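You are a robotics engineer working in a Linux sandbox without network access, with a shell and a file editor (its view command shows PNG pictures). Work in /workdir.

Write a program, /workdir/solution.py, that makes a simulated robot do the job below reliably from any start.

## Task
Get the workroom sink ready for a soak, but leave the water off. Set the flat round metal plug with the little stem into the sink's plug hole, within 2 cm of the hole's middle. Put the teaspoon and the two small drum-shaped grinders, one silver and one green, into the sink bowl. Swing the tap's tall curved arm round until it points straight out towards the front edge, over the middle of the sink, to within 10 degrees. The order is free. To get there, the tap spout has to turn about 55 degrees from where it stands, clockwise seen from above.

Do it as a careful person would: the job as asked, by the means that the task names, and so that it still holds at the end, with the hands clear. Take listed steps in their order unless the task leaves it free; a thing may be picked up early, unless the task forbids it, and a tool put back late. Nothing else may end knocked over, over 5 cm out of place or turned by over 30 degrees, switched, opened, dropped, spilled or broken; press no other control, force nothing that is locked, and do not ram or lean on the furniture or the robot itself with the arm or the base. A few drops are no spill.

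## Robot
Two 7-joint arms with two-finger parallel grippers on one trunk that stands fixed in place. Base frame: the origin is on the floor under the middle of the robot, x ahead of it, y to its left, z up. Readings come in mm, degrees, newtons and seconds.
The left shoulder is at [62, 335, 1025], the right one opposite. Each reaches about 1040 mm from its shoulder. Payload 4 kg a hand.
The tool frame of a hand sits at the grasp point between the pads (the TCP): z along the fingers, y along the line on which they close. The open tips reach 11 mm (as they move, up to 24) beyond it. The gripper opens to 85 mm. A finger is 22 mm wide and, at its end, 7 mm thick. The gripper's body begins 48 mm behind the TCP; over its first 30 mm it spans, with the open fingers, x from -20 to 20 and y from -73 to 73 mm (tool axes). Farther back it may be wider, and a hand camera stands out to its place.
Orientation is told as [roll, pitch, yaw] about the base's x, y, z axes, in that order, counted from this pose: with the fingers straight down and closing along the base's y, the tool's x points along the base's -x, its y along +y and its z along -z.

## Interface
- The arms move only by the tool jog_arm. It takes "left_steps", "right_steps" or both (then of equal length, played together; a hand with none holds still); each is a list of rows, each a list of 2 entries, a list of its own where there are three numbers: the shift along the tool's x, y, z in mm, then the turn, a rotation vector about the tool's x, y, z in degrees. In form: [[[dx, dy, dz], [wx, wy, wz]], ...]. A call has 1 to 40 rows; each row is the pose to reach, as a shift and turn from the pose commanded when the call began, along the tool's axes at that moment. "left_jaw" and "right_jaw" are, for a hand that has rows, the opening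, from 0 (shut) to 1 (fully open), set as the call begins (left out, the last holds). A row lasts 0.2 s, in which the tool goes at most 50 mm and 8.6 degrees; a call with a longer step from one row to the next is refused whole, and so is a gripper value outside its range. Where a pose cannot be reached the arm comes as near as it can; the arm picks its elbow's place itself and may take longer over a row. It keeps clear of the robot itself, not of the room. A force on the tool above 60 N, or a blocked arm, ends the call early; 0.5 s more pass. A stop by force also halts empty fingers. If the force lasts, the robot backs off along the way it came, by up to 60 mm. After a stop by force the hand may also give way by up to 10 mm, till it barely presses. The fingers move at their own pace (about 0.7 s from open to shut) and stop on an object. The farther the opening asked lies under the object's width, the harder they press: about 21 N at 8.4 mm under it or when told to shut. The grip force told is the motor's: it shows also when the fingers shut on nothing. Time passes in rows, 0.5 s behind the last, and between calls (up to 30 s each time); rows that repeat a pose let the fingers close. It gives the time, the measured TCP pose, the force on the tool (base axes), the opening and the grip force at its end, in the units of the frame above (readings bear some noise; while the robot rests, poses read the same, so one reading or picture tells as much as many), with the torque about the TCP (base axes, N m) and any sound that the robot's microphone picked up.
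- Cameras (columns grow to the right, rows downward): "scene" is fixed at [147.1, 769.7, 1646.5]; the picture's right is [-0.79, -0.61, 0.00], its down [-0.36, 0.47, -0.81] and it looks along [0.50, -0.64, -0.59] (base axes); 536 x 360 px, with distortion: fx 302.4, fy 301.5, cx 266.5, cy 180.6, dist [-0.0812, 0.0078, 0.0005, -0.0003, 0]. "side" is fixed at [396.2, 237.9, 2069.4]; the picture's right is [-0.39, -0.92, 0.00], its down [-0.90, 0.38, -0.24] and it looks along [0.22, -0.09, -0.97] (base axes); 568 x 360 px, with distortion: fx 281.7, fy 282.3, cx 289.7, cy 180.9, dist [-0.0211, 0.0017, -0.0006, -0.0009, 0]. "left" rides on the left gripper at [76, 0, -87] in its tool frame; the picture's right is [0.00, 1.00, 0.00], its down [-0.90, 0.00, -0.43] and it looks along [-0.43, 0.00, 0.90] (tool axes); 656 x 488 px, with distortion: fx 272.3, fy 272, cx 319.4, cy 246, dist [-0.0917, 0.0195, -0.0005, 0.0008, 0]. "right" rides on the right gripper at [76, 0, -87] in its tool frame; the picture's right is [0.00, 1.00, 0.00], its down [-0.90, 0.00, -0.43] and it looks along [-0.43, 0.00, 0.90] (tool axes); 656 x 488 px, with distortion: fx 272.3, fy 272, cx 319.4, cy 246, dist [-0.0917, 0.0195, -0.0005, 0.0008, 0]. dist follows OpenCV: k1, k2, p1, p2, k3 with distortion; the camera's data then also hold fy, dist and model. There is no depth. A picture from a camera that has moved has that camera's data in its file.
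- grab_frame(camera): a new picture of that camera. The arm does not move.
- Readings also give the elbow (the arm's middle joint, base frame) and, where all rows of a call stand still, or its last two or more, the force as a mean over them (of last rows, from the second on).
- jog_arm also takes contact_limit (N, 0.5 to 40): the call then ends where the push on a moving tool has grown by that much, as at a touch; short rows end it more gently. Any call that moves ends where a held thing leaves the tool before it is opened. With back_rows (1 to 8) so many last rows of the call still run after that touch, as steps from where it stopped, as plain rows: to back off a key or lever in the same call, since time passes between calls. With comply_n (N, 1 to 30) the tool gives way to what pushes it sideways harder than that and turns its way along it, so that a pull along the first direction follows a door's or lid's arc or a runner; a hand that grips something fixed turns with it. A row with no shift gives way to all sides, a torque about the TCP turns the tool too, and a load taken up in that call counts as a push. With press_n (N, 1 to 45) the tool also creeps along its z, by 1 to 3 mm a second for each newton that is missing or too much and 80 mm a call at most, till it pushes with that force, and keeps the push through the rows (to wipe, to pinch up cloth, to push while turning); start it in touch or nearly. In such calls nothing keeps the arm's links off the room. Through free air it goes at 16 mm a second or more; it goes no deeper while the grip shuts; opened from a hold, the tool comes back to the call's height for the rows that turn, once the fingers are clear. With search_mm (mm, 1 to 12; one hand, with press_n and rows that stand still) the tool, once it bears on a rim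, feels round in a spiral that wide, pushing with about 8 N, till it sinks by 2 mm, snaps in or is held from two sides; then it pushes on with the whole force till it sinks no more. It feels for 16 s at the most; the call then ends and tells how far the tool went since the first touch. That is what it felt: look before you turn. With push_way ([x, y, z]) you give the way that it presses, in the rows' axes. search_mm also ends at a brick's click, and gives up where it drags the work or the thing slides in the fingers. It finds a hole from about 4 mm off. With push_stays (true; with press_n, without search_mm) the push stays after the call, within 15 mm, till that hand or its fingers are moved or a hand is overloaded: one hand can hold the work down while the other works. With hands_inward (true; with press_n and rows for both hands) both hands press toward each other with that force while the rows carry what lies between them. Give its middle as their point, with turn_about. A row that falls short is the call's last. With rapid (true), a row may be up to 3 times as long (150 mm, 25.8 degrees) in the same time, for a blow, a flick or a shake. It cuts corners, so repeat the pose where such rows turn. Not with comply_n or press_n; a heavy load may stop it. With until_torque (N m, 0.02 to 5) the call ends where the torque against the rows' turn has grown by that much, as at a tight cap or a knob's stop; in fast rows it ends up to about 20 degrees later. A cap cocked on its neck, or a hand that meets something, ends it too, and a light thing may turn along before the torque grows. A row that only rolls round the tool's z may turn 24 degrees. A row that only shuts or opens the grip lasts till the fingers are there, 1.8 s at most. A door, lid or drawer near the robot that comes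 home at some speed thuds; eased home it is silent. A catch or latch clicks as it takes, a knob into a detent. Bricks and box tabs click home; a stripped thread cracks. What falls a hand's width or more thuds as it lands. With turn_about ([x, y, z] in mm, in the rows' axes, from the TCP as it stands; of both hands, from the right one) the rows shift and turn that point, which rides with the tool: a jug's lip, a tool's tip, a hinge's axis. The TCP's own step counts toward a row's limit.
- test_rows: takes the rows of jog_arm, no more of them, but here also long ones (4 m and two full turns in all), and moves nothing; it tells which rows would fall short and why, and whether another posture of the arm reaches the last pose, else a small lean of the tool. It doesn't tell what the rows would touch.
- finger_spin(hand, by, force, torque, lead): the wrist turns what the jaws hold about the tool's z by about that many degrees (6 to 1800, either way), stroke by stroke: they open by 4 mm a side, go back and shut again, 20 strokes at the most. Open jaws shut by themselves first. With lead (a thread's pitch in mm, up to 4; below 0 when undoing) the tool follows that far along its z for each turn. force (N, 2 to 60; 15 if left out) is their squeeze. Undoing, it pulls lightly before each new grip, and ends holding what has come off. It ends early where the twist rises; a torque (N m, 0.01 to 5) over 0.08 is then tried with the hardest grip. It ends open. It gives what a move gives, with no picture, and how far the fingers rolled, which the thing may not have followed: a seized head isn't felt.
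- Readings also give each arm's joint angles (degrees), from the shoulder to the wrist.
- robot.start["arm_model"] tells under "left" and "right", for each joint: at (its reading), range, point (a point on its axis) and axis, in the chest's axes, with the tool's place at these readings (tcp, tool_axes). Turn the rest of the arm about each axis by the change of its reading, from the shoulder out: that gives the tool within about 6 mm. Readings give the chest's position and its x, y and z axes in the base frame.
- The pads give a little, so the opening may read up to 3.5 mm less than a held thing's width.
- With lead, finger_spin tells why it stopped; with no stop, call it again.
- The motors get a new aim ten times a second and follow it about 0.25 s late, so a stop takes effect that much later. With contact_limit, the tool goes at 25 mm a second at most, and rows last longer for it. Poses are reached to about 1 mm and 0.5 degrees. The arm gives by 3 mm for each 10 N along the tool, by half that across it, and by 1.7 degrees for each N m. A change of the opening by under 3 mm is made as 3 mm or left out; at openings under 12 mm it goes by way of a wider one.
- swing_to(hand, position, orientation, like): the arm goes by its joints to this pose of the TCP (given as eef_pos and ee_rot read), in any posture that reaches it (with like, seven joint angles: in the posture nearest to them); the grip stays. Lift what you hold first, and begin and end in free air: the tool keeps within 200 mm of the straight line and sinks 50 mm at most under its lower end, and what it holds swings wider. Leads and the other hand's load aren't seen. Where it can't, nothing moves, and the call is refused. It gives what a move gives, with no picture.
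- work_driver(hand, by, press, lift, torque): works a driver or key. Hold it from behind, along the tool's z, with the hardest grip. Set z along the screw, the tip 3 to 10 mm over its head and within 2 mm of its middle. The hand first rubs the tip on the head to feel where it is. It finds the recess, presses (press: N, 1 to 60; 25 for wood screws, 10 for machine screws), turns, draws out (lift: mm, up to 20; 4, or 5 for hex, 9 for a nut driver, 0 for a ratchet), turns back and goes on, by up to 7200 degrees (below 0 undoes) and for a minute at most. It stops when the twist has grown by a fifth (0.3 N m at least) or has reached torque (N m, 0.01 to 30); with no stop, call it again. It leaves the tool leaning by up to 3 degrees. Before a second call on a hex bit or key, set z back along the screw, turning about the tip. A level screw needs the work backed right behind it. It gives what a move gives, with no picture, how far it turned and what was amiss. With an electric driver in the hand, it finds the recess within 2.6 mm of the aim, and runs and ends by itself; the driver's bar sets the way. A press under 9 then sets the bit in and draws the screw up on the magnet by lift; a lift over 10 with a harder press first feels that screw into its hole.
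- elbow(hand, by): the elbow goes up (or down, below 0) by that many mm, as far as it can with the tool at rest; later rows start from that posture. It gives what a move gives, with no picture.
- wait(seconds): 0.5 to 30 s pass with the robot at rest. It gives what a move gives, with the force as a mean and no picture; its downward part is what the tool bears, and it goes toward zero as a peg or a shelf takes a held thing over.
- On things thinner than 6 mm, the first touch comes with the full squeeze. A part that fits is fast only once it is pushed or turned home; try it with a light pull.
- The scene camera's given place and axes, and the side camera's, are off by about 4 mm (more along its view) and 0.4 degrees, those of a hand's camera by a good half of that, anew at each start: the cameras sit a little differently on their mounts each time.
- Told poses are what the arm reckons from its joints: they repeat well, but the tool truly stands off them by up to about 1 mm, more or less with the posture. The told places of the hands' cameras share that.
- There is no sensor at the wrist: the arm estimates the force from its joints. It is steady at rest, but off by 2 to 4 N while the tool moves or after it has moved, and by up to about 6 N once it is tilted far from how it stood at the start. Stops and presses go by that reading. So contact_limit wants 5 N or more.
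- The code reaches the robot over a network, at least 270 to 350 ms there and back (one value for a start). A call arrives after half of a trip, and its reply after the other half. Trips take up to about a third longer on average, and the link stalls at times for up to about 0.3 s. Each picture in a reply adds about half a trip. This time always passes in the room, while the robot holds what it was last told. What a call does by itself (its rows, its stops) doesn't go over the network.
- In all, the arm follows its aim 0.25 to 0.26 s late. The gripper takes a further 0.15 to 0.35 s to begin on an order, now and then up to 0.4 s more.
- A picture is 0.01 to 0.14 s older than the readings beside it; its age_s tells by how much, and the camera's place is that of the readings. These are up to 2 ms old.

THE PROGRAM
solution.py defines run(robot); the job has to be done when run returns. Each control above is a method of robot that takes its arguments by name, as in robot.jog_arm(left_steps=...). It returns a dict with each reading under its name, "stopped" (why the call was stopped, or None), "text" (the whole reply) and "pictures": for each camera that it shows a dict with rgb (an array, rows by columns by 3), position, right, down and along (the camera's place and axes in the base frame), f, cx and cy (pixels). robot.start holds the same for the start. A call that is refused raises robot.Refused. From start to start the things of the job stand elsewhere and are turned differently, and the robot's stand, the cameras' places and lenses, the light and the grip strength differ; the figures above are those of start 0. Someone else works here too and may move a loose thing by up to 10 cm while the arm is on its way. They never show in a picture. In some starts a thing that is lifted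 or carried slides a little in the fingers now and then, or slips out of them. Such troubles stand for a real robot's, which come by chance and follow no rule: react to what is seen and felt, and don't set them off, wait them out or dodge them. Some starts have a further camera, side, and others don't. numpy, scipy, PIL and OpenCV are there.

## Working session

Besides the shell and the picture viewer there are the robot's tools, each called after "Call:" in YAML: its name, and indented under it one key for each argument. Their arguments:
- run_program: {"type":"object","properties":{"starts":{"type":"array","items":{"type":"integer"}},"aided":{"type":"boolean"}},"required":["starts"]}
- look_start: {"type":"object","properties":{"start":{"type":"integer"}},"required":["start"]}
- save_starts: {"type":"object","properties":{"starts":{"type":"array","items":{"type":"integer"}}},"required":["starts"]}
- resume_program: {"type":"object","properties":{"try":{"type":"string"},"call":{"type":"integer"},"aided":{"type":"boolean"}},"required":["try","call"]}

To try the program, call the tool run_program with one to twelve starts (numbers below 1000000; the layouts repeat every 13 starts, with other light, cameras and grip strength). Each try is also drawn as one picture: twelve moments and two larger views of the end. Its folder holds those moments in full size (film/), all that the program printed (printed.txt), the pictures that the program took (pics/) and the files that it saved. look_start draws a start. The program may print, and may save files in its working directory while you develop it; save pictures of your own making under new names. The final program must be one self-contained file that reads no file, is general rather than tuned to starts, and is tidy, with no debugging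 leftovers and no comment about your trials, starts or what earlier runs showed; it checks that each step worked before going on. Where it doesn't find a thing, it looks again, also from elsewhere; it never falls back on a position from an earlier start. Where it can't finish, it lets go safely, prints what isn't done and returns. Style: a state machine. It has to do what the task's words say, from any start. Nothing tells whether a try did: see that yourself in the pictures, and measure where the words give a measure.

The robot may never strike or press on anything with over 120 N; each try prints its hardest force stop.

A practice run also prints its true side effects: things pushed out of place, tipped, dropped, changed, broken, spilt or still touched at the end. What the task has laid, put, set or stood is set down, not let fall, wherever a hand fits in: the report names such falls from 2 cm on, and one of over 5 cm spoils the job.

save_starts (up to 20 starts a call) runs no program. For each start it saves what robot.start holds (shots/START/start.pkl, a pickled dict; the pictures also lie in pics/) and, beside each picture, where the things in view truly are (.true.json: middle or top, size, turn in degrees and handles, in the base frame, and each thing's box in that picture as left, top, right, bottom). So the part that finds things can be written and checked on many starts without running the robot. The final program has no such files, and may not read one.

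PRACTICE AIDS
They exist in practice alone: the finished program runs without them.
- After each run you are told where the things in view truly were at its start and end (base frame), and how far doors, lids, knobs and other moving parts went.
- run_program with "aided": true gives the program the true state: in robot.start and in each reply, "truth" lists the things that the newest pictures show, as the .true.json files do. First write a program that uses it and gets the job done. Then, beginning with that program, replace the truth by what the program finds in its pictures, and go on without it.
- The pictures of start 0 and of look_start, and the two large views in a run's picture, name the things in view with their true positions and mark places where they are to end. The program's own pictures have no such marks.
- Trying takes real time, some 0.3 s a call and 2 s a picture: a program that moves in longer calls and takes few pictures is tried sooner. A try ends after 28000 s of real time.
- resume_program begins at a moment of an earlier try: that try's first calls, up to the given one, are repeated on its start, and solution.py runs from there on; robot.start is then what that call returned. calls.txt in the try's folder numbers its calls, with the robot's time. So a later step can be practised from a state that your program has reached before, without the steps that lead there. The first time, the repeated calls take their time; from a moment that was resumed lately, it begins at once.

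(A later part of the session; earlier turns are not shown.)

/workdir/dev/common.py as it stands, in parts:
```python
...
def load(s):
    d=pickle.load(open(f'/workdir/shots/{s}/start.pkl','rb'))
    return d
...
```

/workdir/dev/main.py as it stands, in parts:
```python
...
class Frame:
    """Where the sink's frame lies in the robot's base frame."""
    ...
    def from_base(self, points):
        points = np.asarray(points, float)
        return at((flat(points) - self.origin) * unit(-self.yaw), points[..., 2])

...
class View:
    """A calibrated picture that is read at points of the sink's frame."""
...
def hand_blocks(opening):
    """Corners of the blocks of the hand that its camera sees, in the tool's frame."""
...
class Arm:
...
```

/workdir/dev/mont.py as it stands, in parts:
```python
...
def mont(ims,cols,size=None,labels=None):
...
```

```bash
cd /workdir; cat dev/hooks.py dev/build.sh dev/common.py dev/t_plan.py dev/mont.py
```

```text
# ===== development hooks (not part of the final program) =====
import pickle as _pk, time as _time
_n = [0, 0]
_call0 = Link.call
def _call(self, control, **a):
    _n[0] += 1
    try:
        r = _call0(self, control, **a)
    except Setback as e:
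        print('   #%d' % _n[0], control, 'REFUSED', e); raise
    if control == 'grab_frame':
        c = a['camera']; j = _job[0]
        _pk.dump(dict(pic=r['pictures'][c], cam=c, truth=r.get('truth'), state=_state[0], thing=j.thing and j.thing.name,
                      frame=(j.frame.origin, j.frame.yaw), call=_n[0],
                      read={k: v for k, v in self.readings.items() if k.startswith(c)}), open('v_%03d.pkl' % _n[0], 'wb'))
        print('   #%d grab %s' % (_n[0], c))
    else:
        h = a.get('hand') or ('left' if 'left_steps' in a else 'right')
        arm = [x for x in _job[0].arms if x.name == h][0]
        R = self.readings
        print('   #%d t%.0f %s %s n=%d%s pose %s q %s F %s w %.1f g %.0f %s' % (_n[0], R['clock'], control, h[0], len(a.get(h + '_steps', [])),
              ' '.join([''] + ['%s=%.2f' % (k[-3:], v) for k, v in a.items() if k.endswith('jaw') or k == 'contact_limit']),
              np.round(arm.pose, 1).tolist(), np.round(R[h + '_joint angles']).astype(int).tolist(), R[h + '_ft_force'], R[h + '_width'], R[h + '_grip_force'],
              ('STOP ' + r['stopped'][:110]) if r['stopped'] else ''))
        extra = [l for l in r['text'].split('\n') if not l.startswith(('left_', 'right_', 'chest', 'clock', 'left joints', 'right joints', 'stopped'))]
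        if extra: print('      TEXT', extra)
    return r
Link.call = _call
_job, _state = [None], ['']
def _wrap(name):
    f = getattr(Job, name)
    def g(self):
        _job[0] = self; _state[0] = name; t = _time.process_time()
        print('>', name, self.thing.name if self.thing and name not in ('choose',) else '')
        r = f(self)
        if name == 'choose' and r is State.APPROACH:
            p = self.plan; print('   plan', self.thing.name, 'cost %.1f' % p.cost, p.arm.name, np.round(p.pick).tolist(), np.round(p.drop).tolist(), p.level, 'cpu %.1f' % (_time.process_time() - t))
        if name == 'find_sink': print('   frame', np.round(self.frame.origin, 1), round(self.frame.yaw, 2))
        if name == 'survey':
            for th in self.things: print('   ', th.name, th.place, th.turn)
        return r
    setattr(Job, name, g)
for _s in State:
    if _s is not State.END: _wrap(_s.name.lower())
_find0 = find
def find(views, shape, level, around, span, cell, *a, **k):
    m = _find0(views, shape, level, around, span, cell, *a, **k)
    nm = [n for n, v in globals().items() if v is shape or getattr(v, 'shape', None) is shape][:1]
    print('      find', nm, 'n', len(views), 'z', level, 'score %.2f' % m.score, 'at', np.round(m.place, 1), 'off', np.round(m.place - around, 1), 'turn %.1f' % m.turn)
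    return m
_fs0 = find_spout
def find_spout(views):
    r = _fs0(views); print('      spout', r); return r
#!/bin/bash
cd /workdir; if [ "$1" = final ]; then cp dev/main.py solution.py; else cat dev/main.py dev/hooks.py > solution.py; fi; python3 -m py_compile solution.py; date
import json,pickle,os,numpy as np,cv2
def load(s):
    d=pickle.load(open(f'/workdir/shots/{s}/start.pkl','rb'))
    return d
def truth(s):
    t=json.load(open(f'/workdir/shots/{s}/pics/000_scene.true.json'))['things']
    return parse(t)
def parse(t):
    o={}
    g=[x for x in t if 'grinder' in x['name']]
    for x in t:
        n=x['name']
        if n=='plug':o['plug']=x
        elif 'hole' in n:o['hole']=x
        elif 'bowl' in n:o['bowl']=x
        elif n=='teaspoon':o['spoon']=x
        elif 'spout' in n:o['tap']=x
        elif 'mortar' in n:o['mortar']=x
    if len(g)==2: o['silver'],o['green']=g
    return o
def frame(T):
    h=np.array(T['hole']['top'][:2]);p=np.array(T['tap']['pivot'][:2]);b=np.array(T['bowl']['top'][:2])
    d=p-b; a=np.arctan2(d[1],d[0])
    return b,a
def starts(): return sorted(int(x) for x in os.listdir('/workdir/shots'))
def project(pic,P):
    P=np.asarray(P,float); d=P-pic['position']
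    z=d@pic['along']; x=d@pic['right']/z; y=d@pic['down']/z
    k1,k2,p1,p2,k3=pic['dist']; r2=x*x+y*y; g=1+r2*(k1+r2*(k2+r2*k3))
    xd=x*g+2*p1*x*y+p2*(r2+2*x*x); yd=y*g+p1*(r2+2*y*y)+2*p2*x*y
    uv=np.stack([pic['f']*xd+pic['cx'],pic['fy']*yd+pic['cy']],-1)
    uv[(z<1)|(r2>3.2)]=-1e4
    return uv
def s2b(b,a,P):
    P=np.asarray(P,float);c,s=np.cos(a),np.sin(a)
    return np.stack([b[0]+c*P[...,0]-s*P[...,1],b[1]+s*P[...,0]+c*P[...,1],P[...,2]],-1)
def sample(pic,P):
    uv=project(pic,P).astype(np.float32)
    im=cv2.remap(pic['rgb'],uv[...,0],uv[...,1],cv2.INTER_CUBIC)
    h,w=pic['rgb'].shape[:2]
    ok=(uv[...,0]>=0)&(uv[...,0]<=w-1)&(uv[...,1]>=0)&(uv[...,1]<=h-1)
    return im,ok
def medimg(G,cams=('scene','side'),ss=None):
    L=[]
    for s in ss or starts():
        d=load(s);T=truth(s);b,a=frame(T)
        for c in cams:
            if c not in d['pictures']: continue
            im,ok=sample(d['pictures'][c],s2b(b,a,G)); im=np.maximum(im,1); im[~ok]=0; L.append(im)
    L=np.sort(np.array(L),0); n0=(L==0).sum(0,dtype=np.int16); idx=np.minimum((n0+len(L))//2,len(L)-1)
    return np.take_along_axis(L,idx[None],0)[0]
def grid(im,xs,ys,step=100):
    im=im.copy()
    for i,x in enumerate(xs):
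        if x%step==0: cv2.line(im,(i,0),(i,12),(0,0,255),1); cv2.putText(im,str(int(x)),(i-12,24),0,0.4,(0,0,255),1)
    for i,y in enumerate(ys):
        if y%step==0: cv2.line(im,(0,i),(12,i),(0,0,255),1); cv2.putText(im,str(int(y)),(14,i+4),0,0.4,(0,0,255),1)
    for i,x in enumerate(xs):
        for j,y in enumerate(ys):
            if x%step==0 and y%step==0: cv2.circle(im,(i,j),1,(0,0,255),-1)
    return im
import sys,time
from common import *
import main as M
class Rb:
    Refused=RuntimeError
def mkjob(s):
    r=Rb();r.start=load(s);j=M.Job(r);T=truth(s);b,a=frame(T)
    j.frame.move(complex(*b),np.degrees(a))
    for th,k in zip(j.things,('plug','silver','green','spoon')):
        th.place=complex(M.flat(j.frame.from_base(T[k]['centre'])));th.turn=T[k]['yaw']-np.degrees(a)
    for arm in j.arms: put(j,arm,arm.rest_pose)
    return j
def put(j,arm,pose):
    p,R=j.frame.pose_to_base(pose)
    j.link.readings={**j.link.readings,arm.name+'_eef_pos':p,arm.name+'_ee_rot':M.Rotation.from_matrix(R@arm.DOWN).as_euler('xyz',degrees=True),arm.name+'_elbow':j.frame.to_base(arm.posture(pose)[1])}
def simulate(j,verbose=True):
    worst=0;n=0
    for th in j.things:
        while not th.done:
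            n+=1
            if n>9: raise M.Setback('loop')
            t=time.time();p=j.planner.transfer(th);t=time.time()-t
            j.planner.route(p.arm,M.backed(p.pick,65),85)
            put(j,p.arm,M.raised(p.pick,25))
            r=j.planner.route(p.arm,M.raised(p.drop,25),np.mean(th.kind.widths),th.kind,th)
            if verbose:print('   %-15s %5.1f %-5s'%(th.name,p.cost,p.arm.name),p.pick.round().tolist(),p.drop.round().tolist(),'spare',p.arm.posture(p.pick)[2].round(),p.arm.posture(p.drop)[2].round(),'carry z',[int(x[2]) for x in r],'%.1fs'%t)
            th.place,th.level,th.turn=p.spot,p.level,p.drop[3]
            put(j,p.arm,M.backed(p.drop,65)); j.planner.route(p.arm,p.arm.rest_pose,85); put(j,p.arm,p.arm.rest_pose)
    arm,ps=j.planner.spout_turn(55)
    if verbose:print('   spout',arm.name,ps[0].round(),ps[-1].round())
if __name__=='__main__':
    for s in range(13):
        j=mkjob(s);print(s)
        try: simulate(j)
        except M.Setback as e: print('   FAIL',e)
import cv2,sys,numpy as np
def mont(ims,cols,size=None,labels=None):
    if size is None: size=(max(i.shape[1] for i in ims),max(i.shape[0] for i in ims))
    out=[]
    for k,i in enumerate(ims):
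        s=min(size[0]/i.shape[1],size[1]/i.shape[0])
        j=cv2.resize(i,None,fx=s,fy=s,interpolation=cv2.INTER_AREA if s<1 else cv2.INTER_CUBIC)[:size[1],:size[0]]
        if j.ndim==2: j=cv2.cvtColor(j,cv2.COLOR_GRAY2BGR)
        c=np.zeros((size[1],size[0],3),np.uint8); c[:j.shape[0],:j.shape[1]]=j
        if labels: cv2.putText(c,str(labels[k]),(4,16),0,0.55,(0,255,255),2)
        out.append(c)
    while len(out)%cols: out.append(np.zeros_like(out[0]))
    return np.vstack([np.hstack(out[i:i+cols]) for i in range(0,len(out),cols)])
if __name__=='__main__':
    fs=sys.argv[4:]
    w,h=map(int,sys.argv[3].split('x'))
    cv2.imwrite(sys.argv[1],mont([cv2.imread(f) for f in fs],int(sys.argv[2]),(w,h),[f.replace('/pics','')[-28:] for f in fs]))
```

```bash
cd /workdir; dev/build.sh
```

```text
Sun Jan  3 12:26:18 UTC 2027
```

Call:
run_program:
  starts: [0]
  aided: true

```text
start 0: the program ran to its end; ended at 238 s after 101 calls; force stops 0; side effects: none; picture: runs/006_start0/film.png
truly, at the start (base frame, mm): plug middle [633.0, 401.0, 923.0], turned 149.0 degrees; kitchen sink plug hole top [872.0, 36.0, 740.0], turned -88.0 degrees; used sticky grinder middle [560.0, 537.0, 931.0], turned 71.0 degrees; sink bowl inside top [842.0, 35.0, 740.0], turned -88.0 degrees; used sticky grinder middle [921.0, -316.0, 931.0], turned -172.0 degrees; teaspoon middle [715.0, -418.0, 917.0], turned 173.0 degrees; tap spout middle [1034.0, -23.0, 1182.0], turned to 55.0 degrees (shut 0.0, open 60.0)
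truly, at the end (base frame, mm): plug middle [874.0, 34.0, 754.0], turned 122.0 degrees; kitchen sink plug hole top [872.0, 36.0, 740.0], turned -88.0 degrees; used sticky grinder middle [785.0, 132.0, 761.0], turned 37.0 degrees; sink bowl inside top [842.0, 35.0, 740.0], turned -88.0 degrees; used sticky grinder middle [838.0, -90.0, 761.0], turned 164.0 degrees; teaspoon middle [715.0, -418.0, 917.0], turned 173.0 degrees; tap spout middle [999.0, 40.0, 1182.0], turned to 0.2 degrees (shut 0.0, open 60.0); granite mortar middle [686.0, 630.0, 946.0], turned 92.0 degrees
truly, parts that move: tap spout turns from 0 (shut) to 60 (open) degrees: 55 at the start, 0.2 to 55 on the way, 0.2 at the end; spray bottle trigger turns from 0 (shut) to 20 (open) degrees: -0 at the start, -0 to -0 on the way, -0 at the end; tap lever turns from 0 (shut) to 40 (open) degrees: -0 at the start, -0 to -0 on the way, -0 at the end; left sink unit sink cupboard door turns from 0 (shut) to 94 (open) degrees: 0 at the start, 0 to 0 on the way, 0 at the end; top sink unit drawer slides from 0 (shut) to 475 (open) mm: 0 at the start, 0 to 0 on the way, 0 at the end; right sink unit sink cupboard door turns from 0 (shut) to 94 (open) degrees: 0 at the start, 0 to 0 on the way, 0 at the end
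aspoon
   #83 t193 jog_arm r n=5 jaw=1.00 pose [-175.9, -47.8, 1024.8, -24.4, 35.9] q [50, 41, 18, 62, 21, 61, -68] F [-1.0, -0.9, -1.1] w 85.1 g 0 
   #84 t195 jog_arm r n=4 pose [-203.3, -34.8, 1065.5, -24.3, 35.9] q [52, 38, 19, 60, 22, 66, -68] F [-0.7, -0.6, -2.4] w 85.1 g 0 
> choose 
> inspect_bowl teaspoon
   #85 t198 jog_arm r n=9 pose [-132.2, -47.5, 1050.1, 24.4, 20.0] q [24, 46, -6, 40, 6, 74, -1] F [-1.1, -1.5, -1.3] w 85.1 g 0 
   #86 grab right
      find ['PLUG'] n 1 z 740.0 score 0.56 at (33-0.5j) off (1.3+0.1j) turn 0.0
      find ['GRINDER'] n 1 z 740.0 score 0.51 at (-58.7+88.1j) off (-6.5-11j) turn 0.0
      find ['GRINDER'] n 1 z 740.0 score 0.77 at (-7.1-122.5j) off (-0.2+1.8j) turn 0.0
> choose 
> check_spout teaspoon
   #87 t201 jog_arm r n=10 pose [-31.6, -131.7, 1182.9, -8.2, 69.8] q [53, 38, 44, 73, 32, 18, -63] F [0.2, -0.3, -4.2] w 85.1 g 0 
   #88 grab right
   #89 t205 jog_arm r n=7 pose [-10.8, -239.0, 1181.7, 31.1, 70.1] q [-35, 53, -74, 71, 43, 19, 7] F [-2.8, 0.6, -3.0] w 85.1 g 0 
   #90 grab right
      spout (0.4785939223364952, 55.0)
> turn_spout teaspoon
   #91 t208 jog_arm r n=3 pose [70.1, -189.9, 1151.4, 30.9, 69.9] q [-20, 60, -69, 53, 44, 23, 11] F [-2.3, -1.7, -3.3] w 85.1 g 0 
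   #92 t212 jog_arm r n=14 mit=7.00 pose [122.6, -157.3, 1128.0, 30.5, 69.8] q [-10, 68, -70, 35, 44, 28, 18] F [-1.1, -1.6, -1.8] w 85.1 g 0 
   #93 t215 jog_arm r n=5 jaw=0.00 pose [122.3, -157.5, 1128.5, 30.3, 69.9] q [-10, 68, -69, 36, 44, 28, 17] F [-0.4, -2.0, -1.7] w 22.4 g 21 
   #94 t223 jog_arm r n=19 mit=40.00 pose [40.7, -0.3, 1129.3, 2.9, 70.1] q [41, 51, 21, 51, 42, 21, -64] F [-1.1, -3.8, -0.9] w 22.4 g 20 
   #95 t226 jog_arm r n=5 jaw=1.00 pose [41.5, 0.4, 1128.3, 2.9, 70.0] q [40, 51, 21, 51, 42, 22, -64] F [-1.3, -1.7, -4.0] w 84.8 g 0 
   #96 t228 jog_arm r n=5 pose [-20.4, -2.9, 1150.5, 3.1, 70.1] q [49, 42, 28, 66, 49, 18, -73] F [-0.3, -1.1, -3.1] w 84.8 g 0 
> check_spout teaspoon
   #97 t229 jog_arm r n=3 pose [-114.1, -7.7, 1183.6, 2.6, 70.1] q [65, 32, 40, 81, 54, 19, -81] F [-1.0, -0.9, -3.4] w 84.8 g 0 
   #98 grab right
   #99 t232 jog_arm r n=7 pose [-73.2, -108.0, 1183.1, 42.4, 70.0] q [15, 30, 15, 80, 92, -42, -85] F [-1.4, 0.8, -4.8] w 84.8 g 0 
   #100 grab right
      spout (0.43850280790891155, -0.5)
> finish teaspoon
   #101 t238 jog_arm r n=17 pose [-487.9, -497.6, 1202.5, -26.7, 20.3] q [-69, -12, -31, 90, 170, -80, -168] F [-0.4, -1.3, -0.8] w 84.8 g 0 
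Not done: the teaspoon is not in its place
```

```bash
cd /workdir; cut -c1-230 runs/006_start0/printed.txt | head -230
```

```text
> find_sink 
   #1 t8 swing_to l n=0 pose [370.1, 478.6, 1200.0, 24.8, 20.0] q [-22, -10, 3, 90, 0, 80, 0] F [-0.9, -1.0, -0.4] w 85.1 g 0 
   #2 t16 swing_to r n=0 pose [370.6, -478.6, 1200.7, -24.7, 20.2] q [-23, -10, 2, 90, 0, 79, 1] F [0.0, 0.1, -1.5] w 85.1 g 0 
   #3 grab scene
   #4 grab side
   #5 grab left
   #6 grab right
      find ['SINK_SHAPE'] n 1 z 910.0 score 0.57 at (846.6+49.3j) off (146.6+49.3j) turn 2.7
      find ['SINK_SHAPE'] n 1 z 910.0 score 0.83 at (839.1+29.3j) off (139.1+29.3j) turn 2.1
      find ['SINK_SHAPE'] n 1 z 910.0 score 0.33 at (682.4+528.8j) off (-17.6+528.8j) turn 1.6
      find ['SINK_SHAPE'] n 1 z 910.0 score 0.28 at (703.9-705.6j) off (3.9-705.6j) turn 4.3
   #7 t25 jog_arm l n=14 pose [-181.6, 66.1, 1206.0, -24.4, 25.0] q [13, 32, -24, 41, 16, 84, -6] F [-0.7, 0.7, -0.3] w 85.1 g 0 
   #8 grab left
      find ['SINK_SHAPE'] n 1 z 910.0 score 0.86 at (1.5+5.8j) off (1.5+5.8j) turn -0.3
      find ['DRAIN_SHAPE'] n 1 z 740.0 score 0.80 at (31.5-1.1j) off (1.5-1.1j) turn 0.0
   frame (841.8+34.1j) 1.78
> survey 
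   #9 t29 jog_arm l n=10 pose [-343.2, 359.2, 1201.3, 4.2, 28.4] q [-19, -4, -10, 88, -2, 67, 3] F [0.0, 1.0, 0.4] w 85.1 g 0 
   #10 grab left
   #11 t32 jog_arm l n=7 pose [-104.1, 361.1, 1200.2, 3.1, 27.6] q [-10, 33, -13, 40, 9, 80, -3] F [-1.4, 0.2, -0.1] w 85.1 g 0 
   #12 grab left
   #13 t34 jog_arm l n=4 pose [-101.7, 493.2, 1201.1, 14.2, 28.1] q [-20, 38, -10, 31, 7, 83, -2] F [0.3, 0.3, 0.1] w 85.1 g 0 
   #14 grab left
   #15 t38 jog_arm l n=7 pose [-335.2, 477.9, 1201.4, 19.7, 27.8] q [-30, 1, -8, 83, 0, 68, 0] F [1.0, 0.6, -0.5] w 85.1 g 0 
   #16 grab left
      find ['PLUG'] n 4 z 910.0 score 0.54 at (-196+373.4j) off (-196-106.6j) turn 0.0
      find ['GRINDER'] n 4 z 910.0 score 0.77 at (-264.7+511.3j) off (-264.7+31.3j) turn 0.0
      find ['GRINDER'] n 4 z 910.0 score -0.00 at (-347+193j) off (-347-287j) turn 0.0
      find ['SPOON'] n 4 z 910.0 score 0.56 at (156.6+729.3j) off (156.6+249.3j) turn 265.6
   #17 t43 jog_arm l n=4 pose [-457.0, 458.9, 1199.6, 23.2, 20.2] q [-32, -10, -4, 91, -2, 79, 2] F [-1.1, 1.0, 0.0] w 85.1 g 0 
   #18 t45 jog_arm r n=6 pose [-344.3, -363.7, 1200.7, -2.7, 27.8] q [-12, -1, -10, 86, -1, 68, 1] F [-1.2, -1.6, -2.7] w 85.1 g 0 
   #19 grab right
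   #20 t48 jog_arm r n=7 pose [-104.4, -365.5, 1202.4, -1.7, 28.1] q [-3, 37, -8, 33, 6, 83, -1] F [0.9, -0.9, -2.6] w 85.1 g 0 
   #21 grab right
   #22 t51 jog_arm r n=4 pose [-125.4, -491.3, 1187.5, -12.4, 32.8] q [-15, 30, -8, 50, 6, 68, -2] F [-0.8, -0.6, -2.0] w 85.1 g 0 
   #23 grab right
   #24 t54 jog_arm r n=7 pose [-338.3, -483.9, 1200.3, -17.2, 28.5] q [-23, 2, -7, 83, 0, 66, 0] F [-0.5, -0.4, -0.6] w 85.1 g 0 
   #25 grab right
      find ['GRINDER'] n 4 z 910.0 score 0.74 at (66.5-351.5j) off (66.5+128.5j) turn 0.0
    plug (-196+373.4436794829855j) 0.0
    silver grinder (-264.709991621154+511.32749901380805j) 0.0
    green grinder (66.46106076821886-351.46007193725035j) 0.0
    teaspoon (156.6357959722984+729.3337194539073j) 265.5725098723067
> choose 
   plan plug cost 9.2 left [-204.0, 373.0, 945.0, 5.0, 32.0] [22.0, 3.0, 775.0, -22.0, 32.0] 740.0 cpu 0.0
> approach plug
   #26 t57 jog_arm r n=5 pose [-487.0, -497.3, 1200.1, -26.9, 19.9] q [-27, -10, -1, 90, -1, 80, 1] F [-0.8, -1.7, -0.9] w 85.1 g 0 
   #27 t60 jog_arm l n=9 pose [-238.8, 369.1, 1000.2, 4.7, 31.9] q [-21, 16, -16, 107, 11, 26, -9] F [-0.9, 2.4, 0.8] w 85.1 g 0 
   #28 grab left
      find ['PLUG'] n 1 z 910.0 score 0.75 at (-196.7+372.5j) off (-0.7-0.9j) turn 0.0
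> grasp plug
   #29 t64 jog_arm l n=5 jaw=0.59 pose [-239.0, 370.6, 1000.9, 4.8, 32.2] q [-21, 16, -17, 108, 11, 26, -9] F [-1.8, -0.8, 1.9] w 50.5 g 0 
   #30 t65 jog_arm l n=1 pose [-225.7, 369.6, 980.1, 4.8, 32.0] q [-19, 19, -15, 107, 13, 23, -11] F [-0.9, 0.4, 0.2] w 50.5 g 0 
   #31 t67 jog_arm l n=9 mit=7.00 pose [-206.2, 371.9, 945.1, 4.8, 32.0] q [-16, 24, -12, 107, 15, 18, -13] F [-0.3, 0.7, 0.7] w 50.5 g 0 
   #32 t70 jog_arm l n=5 jaw=0.00 pose [-206.2, 371.8, 945.0, 4.8, 32.0] q [-16, 24, -12, 107, 15, 18, -13] F [-0.4, 0.4, 0.2] w 20.1 g 20 
> carry plug
   #33 t71 jog_arm l n=3 pose [-206.5, 371.8, 970.7, 4.8, 32.0] q [-18, 22, -14, 105, 13, 23, -11] F [-0.1, 0.1, -1.6] w 20.1 g 21 
   #34 t78 jog_arm l n=31 pose [23.0, 4.9, 797.9, -21.8, 31.9] q [15, 71, -16, 39, 21, 39, -9] F [-1.9, 1.9, -0.4] w 20.1 g 21 
> set_down plug
   #35 t80 jog_arm l n=6 mit=7.00 pose [23.9, 2.7, 775.3, -22.3, 32.3] q [15, 73, -16, 40, 21, 37, -9] F [-1.3, 1.0, 6.5] w 20.1 g 21 
   #36 t83 jog_arm l n=5 jaw=0.52 pose [23.9, 2.7, 775.3, -22.3, 32.3] q [15, 73, -16, 40, 21, 37, -9] F [-1.0, 0.7, 1.8] w 43.9 g 0 
   #37 t85 jog_arm l n=5 pose [-9.6, 15.8, 825.0, -22.3, 31.9] q [14, 63, -15, 52, 21, 34, -11] F [0.9, 1.4, 0.0] w 43.9 g 0 
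   #38 t87 jog_arm l n=5 jaw=1.00 pose [-9.6, 15.9, 824.8, -22.3, 31.9] q [14, 63, -15, 52, 21, 34, -11] F [0.9, 1.3, -0.1] w 85.1 g 0 
   #39 grab left
      find ['PLUG'] n 1 z 740.0 score 0.62 at (31.7-0.6j) off (1.7-0.6j) turn 0.0
> choose 
   plan silver grinder cost 4.9 left [-266.0, 511.0, 939.0, 20.0, 20.0] [-56.0, 100.0, 769.0, -17.0, 20.0] 740.0 cpu 0.6
> approach silver grinder
   #40 t94 jog_arm l n=23 pose [-287.1, 503.0, 1000.0, 20.1, 20.2] q [-30, 18, -9, 98, 4, 44, -2] F [-0.1, -0.3, 0.3] w 85.1 g 0 
   #41 grab left
      find ['GRINDER'] n 1 z 910.0 score 0.69 at (-265.6+510.9j) off (-0.9-0.4j) turn 0.0
> grasp silver grinder
   #42 t96 jog_arm l n=1 pose [-280.2, 505.0, 976.8, 20.5, 20.0] q [-28, 20, -8, 99, 5, 41, -4] F [-0.5, 2.0, 0.2] w 85.1 g 0 
   #43 t98 jog_arm l n=9 mit=7.00 pose [-266.6, 511.1, 938.6, 20.1, 19.7] q [-29, 25, -8, 99, 5, 36, -4] F [-0.8, 1.4, 0.7] w 85.1 g 0 
   #44 t101 jog_arm l n=5 jaw=0.00 pose [-266.6, 511.0, 939.1, 20.1, 19.8] q [-29, 25, -8, 99, 5, 36, -4] F [-1.4, 0.9, 0.8] w 53.5 g 21 
> carry silver grinder
   #45 t102 jog_arm l n=3 pose [-267.6, 510.8, 963.5, 20.1, 19.6] q [-28, 23, -8, 97, 5, 40, -4] F [-0.8, 2.3, -2.4] w 53.5 g 20 
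   #46 t110 jog_arm l n=34 pose [-54.5, 101.2, 795.1, -17.5, 20.3] q [9, 61, -15, 57, 18, 43, -10] F [-0.6, 1.5, -0.2] w 53.5 g 20 
> set_down silver grinder
   #47 t112 jog_arm l n=7 mit=7.00 pose [-55.4, 100.7, 769.4, -17.5, 20.3] q [9, 63, -14, 58, 18, 40, -10] F [-0.9, 0.5, 1.2] w 53.5 g 20 STOP stopped in row 7 (left hand): the force on the tool changed by as much as was asked; th
   #48 t115 jog_arm l n=5 jaw=0.91 pose [-55.4, 100.7, 769.3, -17.5, 20.3] q [9, 63, -14, 58, 19, 40, -10] F [-0.7, 0.5, 0.8] w 77.5 g 0 
   #49 t117 jog_arm l n=5 pose [-77.4, 107.1, 830.7, -17.5, 19.8] q [8, 56, -15, 62, 18, 44, -10] F [0.4, 0.8, -0.1] w 77.5 g 0 
   #50 t119 jog_arm l n=5 jaw=1.00 pose [-77.4, 107.0, 830.8, -17.5, 19.8] q [8, 56, -15, 62, 18, 44, -10] F [0.4, 0.8, -0.4] w 85.1 g 0 
   #51 grab left
      find ['GRINDER'] n 1 z 740.0 score 0.83 at (-52.2+99.1j) off (2.8-0.9j) turn 0.0
> choose 
   plan green grinder cost 6.3 right [63.0, -351.0, 939.0, -0.0, 36.0] [-8.0, -124.0, 769.0, -24.0, 36.0] 740.0 cpu 0.5
> approach green grinder
   #52 t126 jog_arm l n=24 pose [-459.6, 457.8, 1198.1, 23.6, 20.3] q [-21, -10, 3, 91, 1, 79, 0] F [0.1, 0.6, 0.2] w 85.1 g 0 
   #53 t130 jog_arm r n=17 pose [25.0, -350.9, 991.9, -0.6, 35.8] q [-4, 52, -12, 48, 13, 46, -6] F [-1.5, -1.5, -2.0] w 85.1 g 0 
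   #54 grab right
      find ['GRINDER'] n 1 z 910.0 score 0.37 at (63.1-353.1j) off (-3.4-1.7j) turn 0.0
approach: the green grinder is no longer where it was
> recover green grinder
   #55 t133 jog_arm r n=5 jaw=1.00 pose [24.6, -352.3, 991.7, -0.6, 35.8] q [-4, 51, -12, 48, 13, 46, -6] F [-2.1, -1.5, -1.4] w 85.1 g 0 
   #56 t135 jog_arm r n=4 pose [-4.9, -352.6, 1032.0, -0.6, 35.8] q [-5, 46, -14, 53, 14, 47, -7] F [-1.3, -1.5, -2.6] w 85.1 g 0 
> choose 
> search green grinder
   #57 t137 jog_arm r n=5 pose [-65.3, -269.8, 1130.7, -17.9, 32.2] q [12, 40, -3, 41, 19, 71, -32] F [-0.6, -2.8, -1.4] w 85.1 g 0 
   #58 grab right
   #59 t140 jog_arm r n=6 pose [-64.0, -430.1, 1129.8, 17.2, 31.8] q [-19, 43, -23, 38, 3, 72, 25] F [1.3, -0.1, -0.5] w 85.1 g 0 
   #60 grab right
      find ['GRINDER'] n 2 z 910.0 score 0.88 at (67.5-351.7j) off (1.1-0.3j) turn 0.0
> choose 
   plan green grinder cost 5.9 right [64.0, -352.0, 939.0, -0.0, 36.0] [-8.0, -124.0, 769.0, -24.0, 36.0] 740.0 cpu 0.5
> approach green grinder
   #61 t144 jog_arm r n=6 pose [26.6, -353.0, 992.4, -0.7, 36.5] q [-2, 51, -9, 48, 9, 44, -4] F [-0.7, -1.1, -1.6] w 85.1 g 0 
   #62 grab right
      find ['GRINDER'] n 1 z 910.0 score 0.47 at (71.7-355.1j) off (4.2-3.3j) turn 0.0
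> grasp green grinder
   #63 t145 jog_arm r n=1 pose [44.7, -354.7, 971.1, -0.6, 35.7] q [-2, 56, -9, 42, 9, 47, -3] F [-1.3, -1.3, -2.5] w 85.1 g 0 
   #64 t148 jog_arm r n=8 mit=7.00 pose [68.7, -354.6, 940.0, -0.3, 35.9] q [-2, 61, -9, 36, 9, 47, -2] F [-0.8, -2.1, -2.6] w 85.1 g 0 
   #65 t151 jog_arm r n=5 jaw=0.00 pose [68.7, -354.4, 940.1, -0.3, 36.0] q [-2, 61, -9, 36, 9, 47, -2] F [-1.2, -2.0, -2.5] w 53.5 g 20 
> carry green grinder
   #66 t152 jog_arm r n=3 pose [68.8, -354.5, 964.9, -0.3, 36.0] q [-2, 61, -9, 32, 9, 51, -2] F [-1.5, -1.9, -4.0] w 53.5 g 20 
   #67 t159 jog_arm r n=27 pose [-8.1, -124.2, 793.8, -24.4, 36.1] q [32, 70, 15, 44, 20, 45, -63] F [-1.0, -0.3, -3.0] w 53.5 g 21 
> set_down green grinder
   #68 t162 jog_arm r n=7 mit=7.00 pose [-6.2, -123.8, 770.1, -24.4, 36.1] q [32, 72, 15, 43, 20, 44, -64] F [-0.9, -0.2, -0.6] w 53.5 g 21 STOP stopped in row 7 (right hand): the force on the tool changed by as much as was asked;
   #69 t164 jog_arm r n=5 jaw=0.91 pose [-7.3, -124.3, 770.3, -24.4, 36.1] q [32, 72, 16, 44, 20, 43, -64] F [-0.7, 0.1, -1.2] w 77.5 g 0 
   #70 t166 jog_arm r n=5 pose [-43.0, -108.2, 822.2, -24.3, 36.0] q [36, 64, 16, 53, 20, 43, -66] F [-0.8, 0.2, -2.7] w 77.5 g 0 
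   #71 t168 jog_arm r n=5 jaw=1.00 pose [-42.9, -108.5, 822.3, -24.3, 35.9] q [36, 64, 16, 53, 20, 43, -66] F [-0.8, 0.2, -2.7] w 85.1 g 0 
   #72 grab right
      find ['GRINDER'] n 1 z 740.0 score 0.86 at (-7-124.4j) off (-2+0.6j) turn 0.0
> choose 
choose: no hand can take it to the bowl
> recover teaspoon
   #73 t171 jog_arm r n=5 jaw=1.00 pose [-42.9, -108.5, 822.3, -24.3, 35.9] q [36, 64, 16, 53, 20, 43, -66] F [-0.7, 0.1, -2.7] w 85.1 g 0 
   #74 t173 jog_arm r n=4 pose [-69.7, -96.4, 863.6, -24.3, 36.0] q [38, 58, 17, 58, 20, 45, -67] F [-0.3, -1.8, -4.1] w 85.1 g 0 
> choose 
choose: no hand can take it to the bowl
> recover teaspoon
   #75 t176 jog_arm r n=5 jaw=1.00 pose [-69.7, -96.6, 863.2, -24.3, 35.9] q [38, 58, 17, 58, 20, 45, -66] F [-0.4, -2.0, -4.2] w 85.1 g 0 
   #76 t178 jog_arm r n=4 pose [-96.4, -84.2, 903.6, -24.3, 35.9] q [41, 53, 18, 61, 20, 48, -67] F [-0.7, -0.7, -2.2] w 85.1 g 0 
> choose 
choose: no hand can take it to the bowl
> recover teaspoon
   #77 t180 jog_arm r n=5 jaw=1.00 pose [-96.2, -84.1, 903.5, -24.3, 35.9] q [41, 53, 18, 61, 20, 48, -67] F [-0.7, -0.4, -2.0] w 85.1 g 0 
   #78 t182 jog_arm r n=4 pose [-123.1, -71.6, 943.8, -24.4, 35.7] q [44, 49, 18, 62, 21, 52, -67] F [-0.3, 0.0, -3.2] w 85.1 g 0 
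> choose 
choose: no hand can take it to the bowl
> recover teaspoon
   #79 t185 jog_arm r n=5 jaw=1.00 pose [-122.7, -72.0, 944.2, -24.4, 35.7] q [44, 49, 18, 62, 21, 52, -67] F [-0.5, 0.1, -3.2] w 85.1 g 0 
   #80 t186 jog_arm r n=4 pose [-149.8, -59.4, 984.8, -24.3, 35.9] q [47, 45, 18, 63, 21, 56, -68] F [-0.8, -1.6, -2.9] w 85.1 g 0 
> choose 
choose: no hand can take it to the bowl
> recover teaspoon
   #81 t189 jog_arm r n=5 jaw=1.00 pose [-149.5, -59.7, 984.8, -24.4, 35.9] q [47, 45, 18, 63, 21, 56, -68] F [-0.8, -1.3, -2.6] w 85.1 g 0 
   #82 t190 jog_arm r n=4 pose [-175.9, -47.7, 1024.8, -24.4, 35.9] q [50, 41, 18, 62, 21, 61, -68] F [-1.0, -0.6, -1.6] w 85.1 g 0 
> choose 
choose: no hand can take it to the bowl
> recover teaspoon
   #83 t193 jog_arm r n=5 jaw=1.00 pose [-175.9, -47.8, 1024.8, -24.4, 35.9] q [50, 41, 18, 62, 21, 61, -68] F [-1.0, -0.9, -1.1] w 85.1 g 0 
   #84 t195 jog_arm r n=4 pose [-203.3, -34.8, 1065.5, -24.3, 35.9] q [52, 38, 19, 60, 22, 66, -68] F [-0.7, -0.6, -2.4] w 85.1 g 0 
> choose 
> inspect_bowl teaspoon
   #85 t198 jog_arm r n=9 pose [-132.2, -47.5, 1050.1, 24.4, 20.0] q [24, 46, -6, 40, 6, 74, -1] F [-1.1, -1.5, -1.3] w 85.1 g 0 
   #86 grab right
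      find ['PLUG'] n 1 z 740.0 score 0.56 at (33-0.5j) off (1.3+0.1j) turn 0.0
      find ['GRINDER'] n 1 z 740.0 score 0.51 at (-58.7+88.1j) off (-6.5-11j) turn 0.0
      find ['GRINDER'] n 1 z 740.0 score 0.77 at (-7.1-122.5j) off (-0.2+1.8j) turn 0.0
> choose 
> check_spout teaspoon
   #87 t201 jog_arm r n=10 pose [-31.6, -131.7, 1182.9, -8.2, 69.8] q [53, 38, 44, 73, 32, 18, -63] F [0.2, -0.3, -4.2] w 85.1 g 0 
   #88 grab right
   #89 t205 jog_arm r n=7 pose [-10.8, -239.0, 1181.7, 31.1, 70.1] q [-35, 53, -74, 71, 43, 19, 7] F [-2.8, 0.6, -3.0] w 85.1 g 0 
   #90 grab right
      spout (0.4785939223364952, 55.0)
> turn_spout teaspoon
   #91 t208 jog_arm r n=3 pose [70.1, -189.9, 1151.4, 30.9, 69.9] q [-20, 60, -69, 53, 44, 23, 11] F [-2.3, -1.7, -3.3] w 85.1 g 0 
   #92 t212 jog_arm r n=14 mit=7.00 pose [122.6, -157.3, 1128.0, 30.5, 69.8] q [-10, 68, -70, 35, 44, 28, 18] F [-1.1, -1.6, -1.8] w 85.1 g 0 
   #93 t215 jog_arm r n=5 jaw=0.00 pose [122.3, -157.5, 1128.5, 30.3, 69.9] q [-10, 68, -69, 36, 44, 28, 17] F [-0.4, -2.0, -1.7] w 22.4 g 21 
   #94 t223 jog_arm r n=19 mit=40.00 pose [40.7, -0.3, 1129.3, 2.9, 70.1] q [41, 51, 21, 51, 42, 21, -64] F [-1.1, -3.8, -0.9] w 22.4 g 20 
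   #95 t226 jog_arm r n=5 jaw=1.00 pose [41.5, 0.4, 1128.3, 2.9, 70.0] q [40, 51, 21, 51, 42, 22, -64] F [-1.3, -1.7, -4.0] w 84.8 g 0 
   #96 t228 jog_arm r n=5 pose [-20.4, -2.9, 1150.5, 3.1, 70.1] q [49, 42, 28, 66, 49, 18, -73] F [-0.3, -1.1, -3.1] w 84.8 g 0 
> check_spout teaspoon
   #97 t229 jog_arm r n=3 pose [-114.1, -7.7, 1183.6, 2.6, 70.1] q [65, 32, 40, 81, 54, 19, -81] F [-1.0, -0.9, -3.4] w 84.8 g 0 
   #98 grab right
   #99 t232 jog_arm r n=7 pose [-73.2, -108.0, 1183.1, 42.4, 70.0] q [15, 30, 15, 80, 92, -42, -85] F [-1.4, 0.8, -4.8] w 84.8 g 0 
   #100 grab right
      spout (0.43850280790891155, -0.5)
> finish teaspoon
   #101 t238 jog_arm r n=17 pose [-487.9, -497.6, 1202.5, -26.7, 20.3] q [-69, -12, -31, 90, 170, -80, -168] F [-0.4, -1.3, -0.8] w 84.8 g 0 
Not done: the teaspoon is not in its place
```

View /workdir/runs/006_start0/film.png

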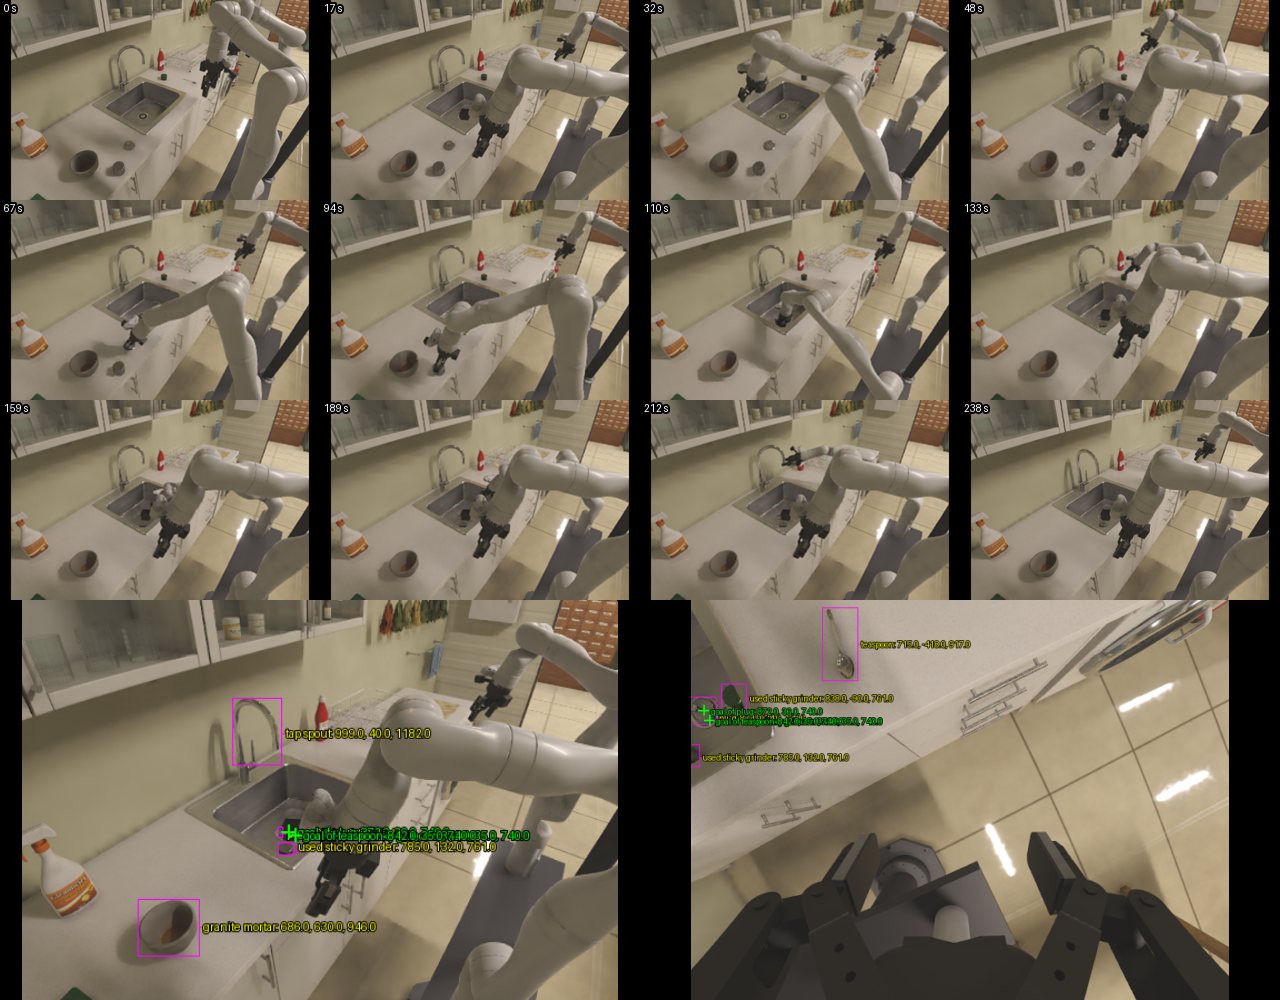

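```bash
cd /workdir; cat > dev/vv.py <<'E'
import sys,pickle,glob,numpy as np,cv2
sys.path.insert(0,'/workdir/dev')
import main as M
from mont import mont
from common import parse
def loadv(f):
    d=pickle.load(open(f,'rb')); fr=M.Frame(); fr.origin,fr.yaw=d['frame']
    d['fr']=fr; return d
def mkview(d,fr=None):
    fr=fr or d['fr']; c=d['cam']; blocks=()
    if c in('left','right'):
        R=M.Rotation.from_euler('xyz',d['read'][c+'_ee_rot'],degrees=True).as_matrix()@M.Arm.DOWN
        blocks=[fr.from_base(np.array(d['read'][c+'_eef_pos'])+k@R.T) for k in M.hand_blocks(min(d['read'][c+'_width'],85))]
    return M.View(d['pic'],fr,blocks)
def show(d,mask=True):
    v=mkview(d); im=cv2.cvtColor(d['pic']['rgb'],cv2.COLOR_RGB2BGR)
    if mask:
        cs,_=cv2.findContours(1-v.free,cv2.RETR_LIST,cv2.CHAIN_APPROX_NONE); cv2.drawContours(im,cs,-1,(0,0,255),1)
    return im
if __name__=='__main__':
    run=glob.glob('/workdir/runs/%s*'%sys.argv[1])[0]; ns=[int(x) for x in sys.argv[3:]]
    cv2.imwrite('/tmp/v.png',mont([show(loadv('%s/v_%03d.pkl'%(run,n))) for n in ns],int(sys.argv[2]),(656,488),ns))
E
ls runs/006_start0 | head -50; python3 dev/vv.py 006 3 10 12 14 16 19 21 23 25 8
```

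```text
calls.txt
film
film.png
pics
printed.txt
solution.py
v_003.pkl
v_004.pkl
v_005.pkl
v_006.pkl
v_008.pkl
v_010.pkl
v_012.pkl
v_014.pkl
v_016.pkl
v_019.pkl
v_021.pkl
v_023.pkl
v_025.pkl
v_028.pkl
v_039.pkl
v_041.pkl
v_051.pkl
v_054.pkl
v_058.pkl
v_060.pkl
v_062.pkl
v_072.pkl
v_086.pkl
v_088.pkl
v_090.pkl
v_098.pkl
v_100.pkl
```

View /tmp/v.png

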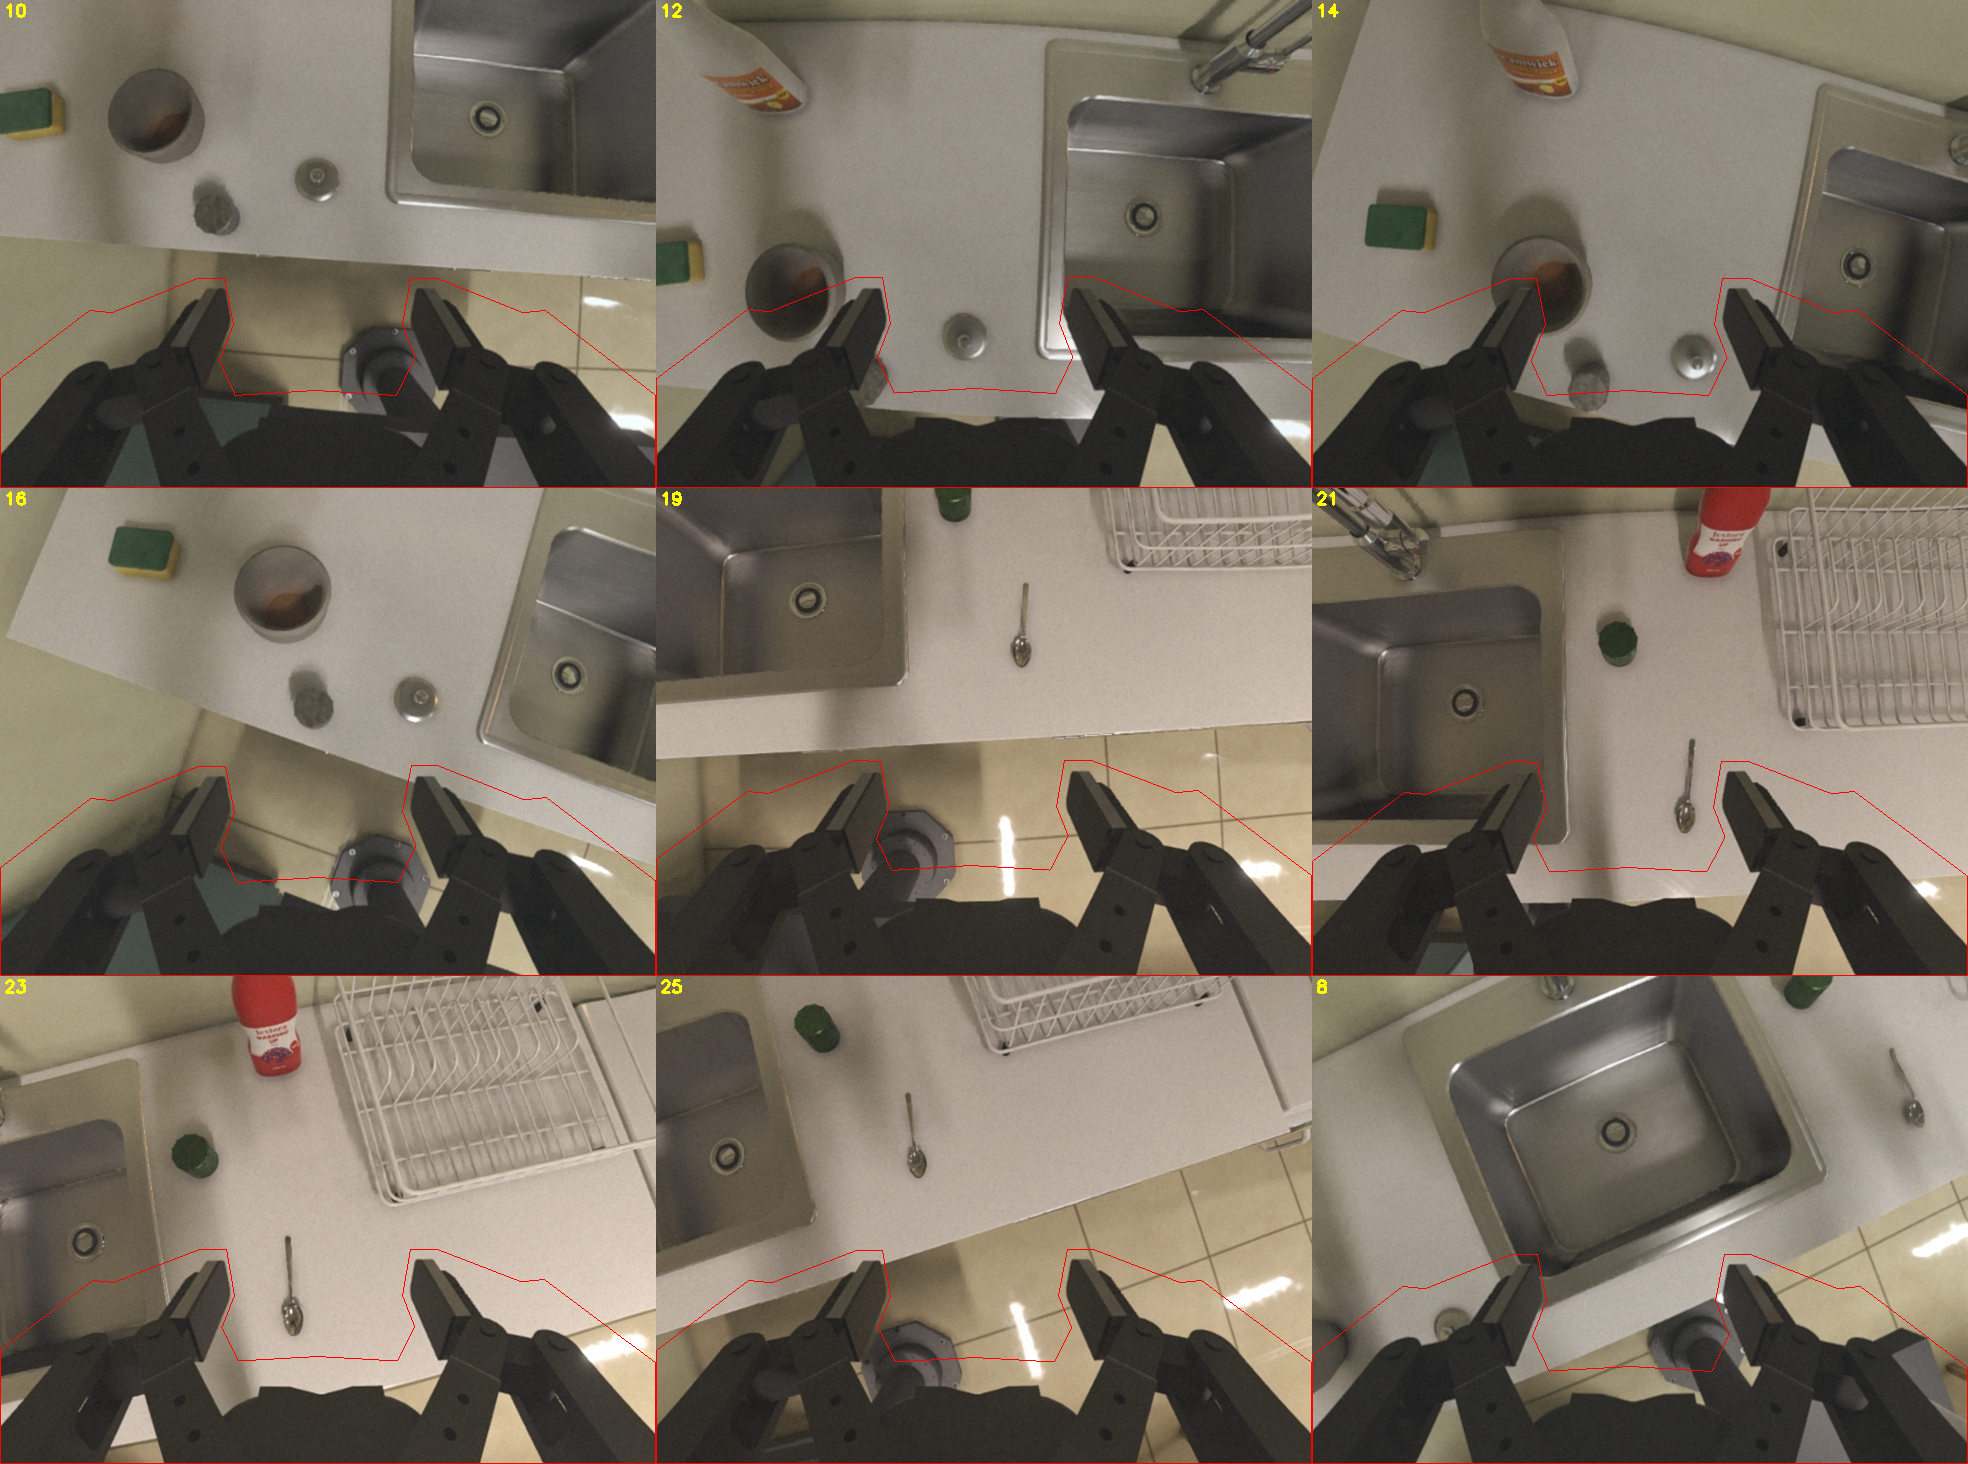

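```bash
cd /workdir; python3 dev/vv.py 006 3 28 39 41 51 54 62 72 86 88 90 98 100
```

```text
(no output)
```

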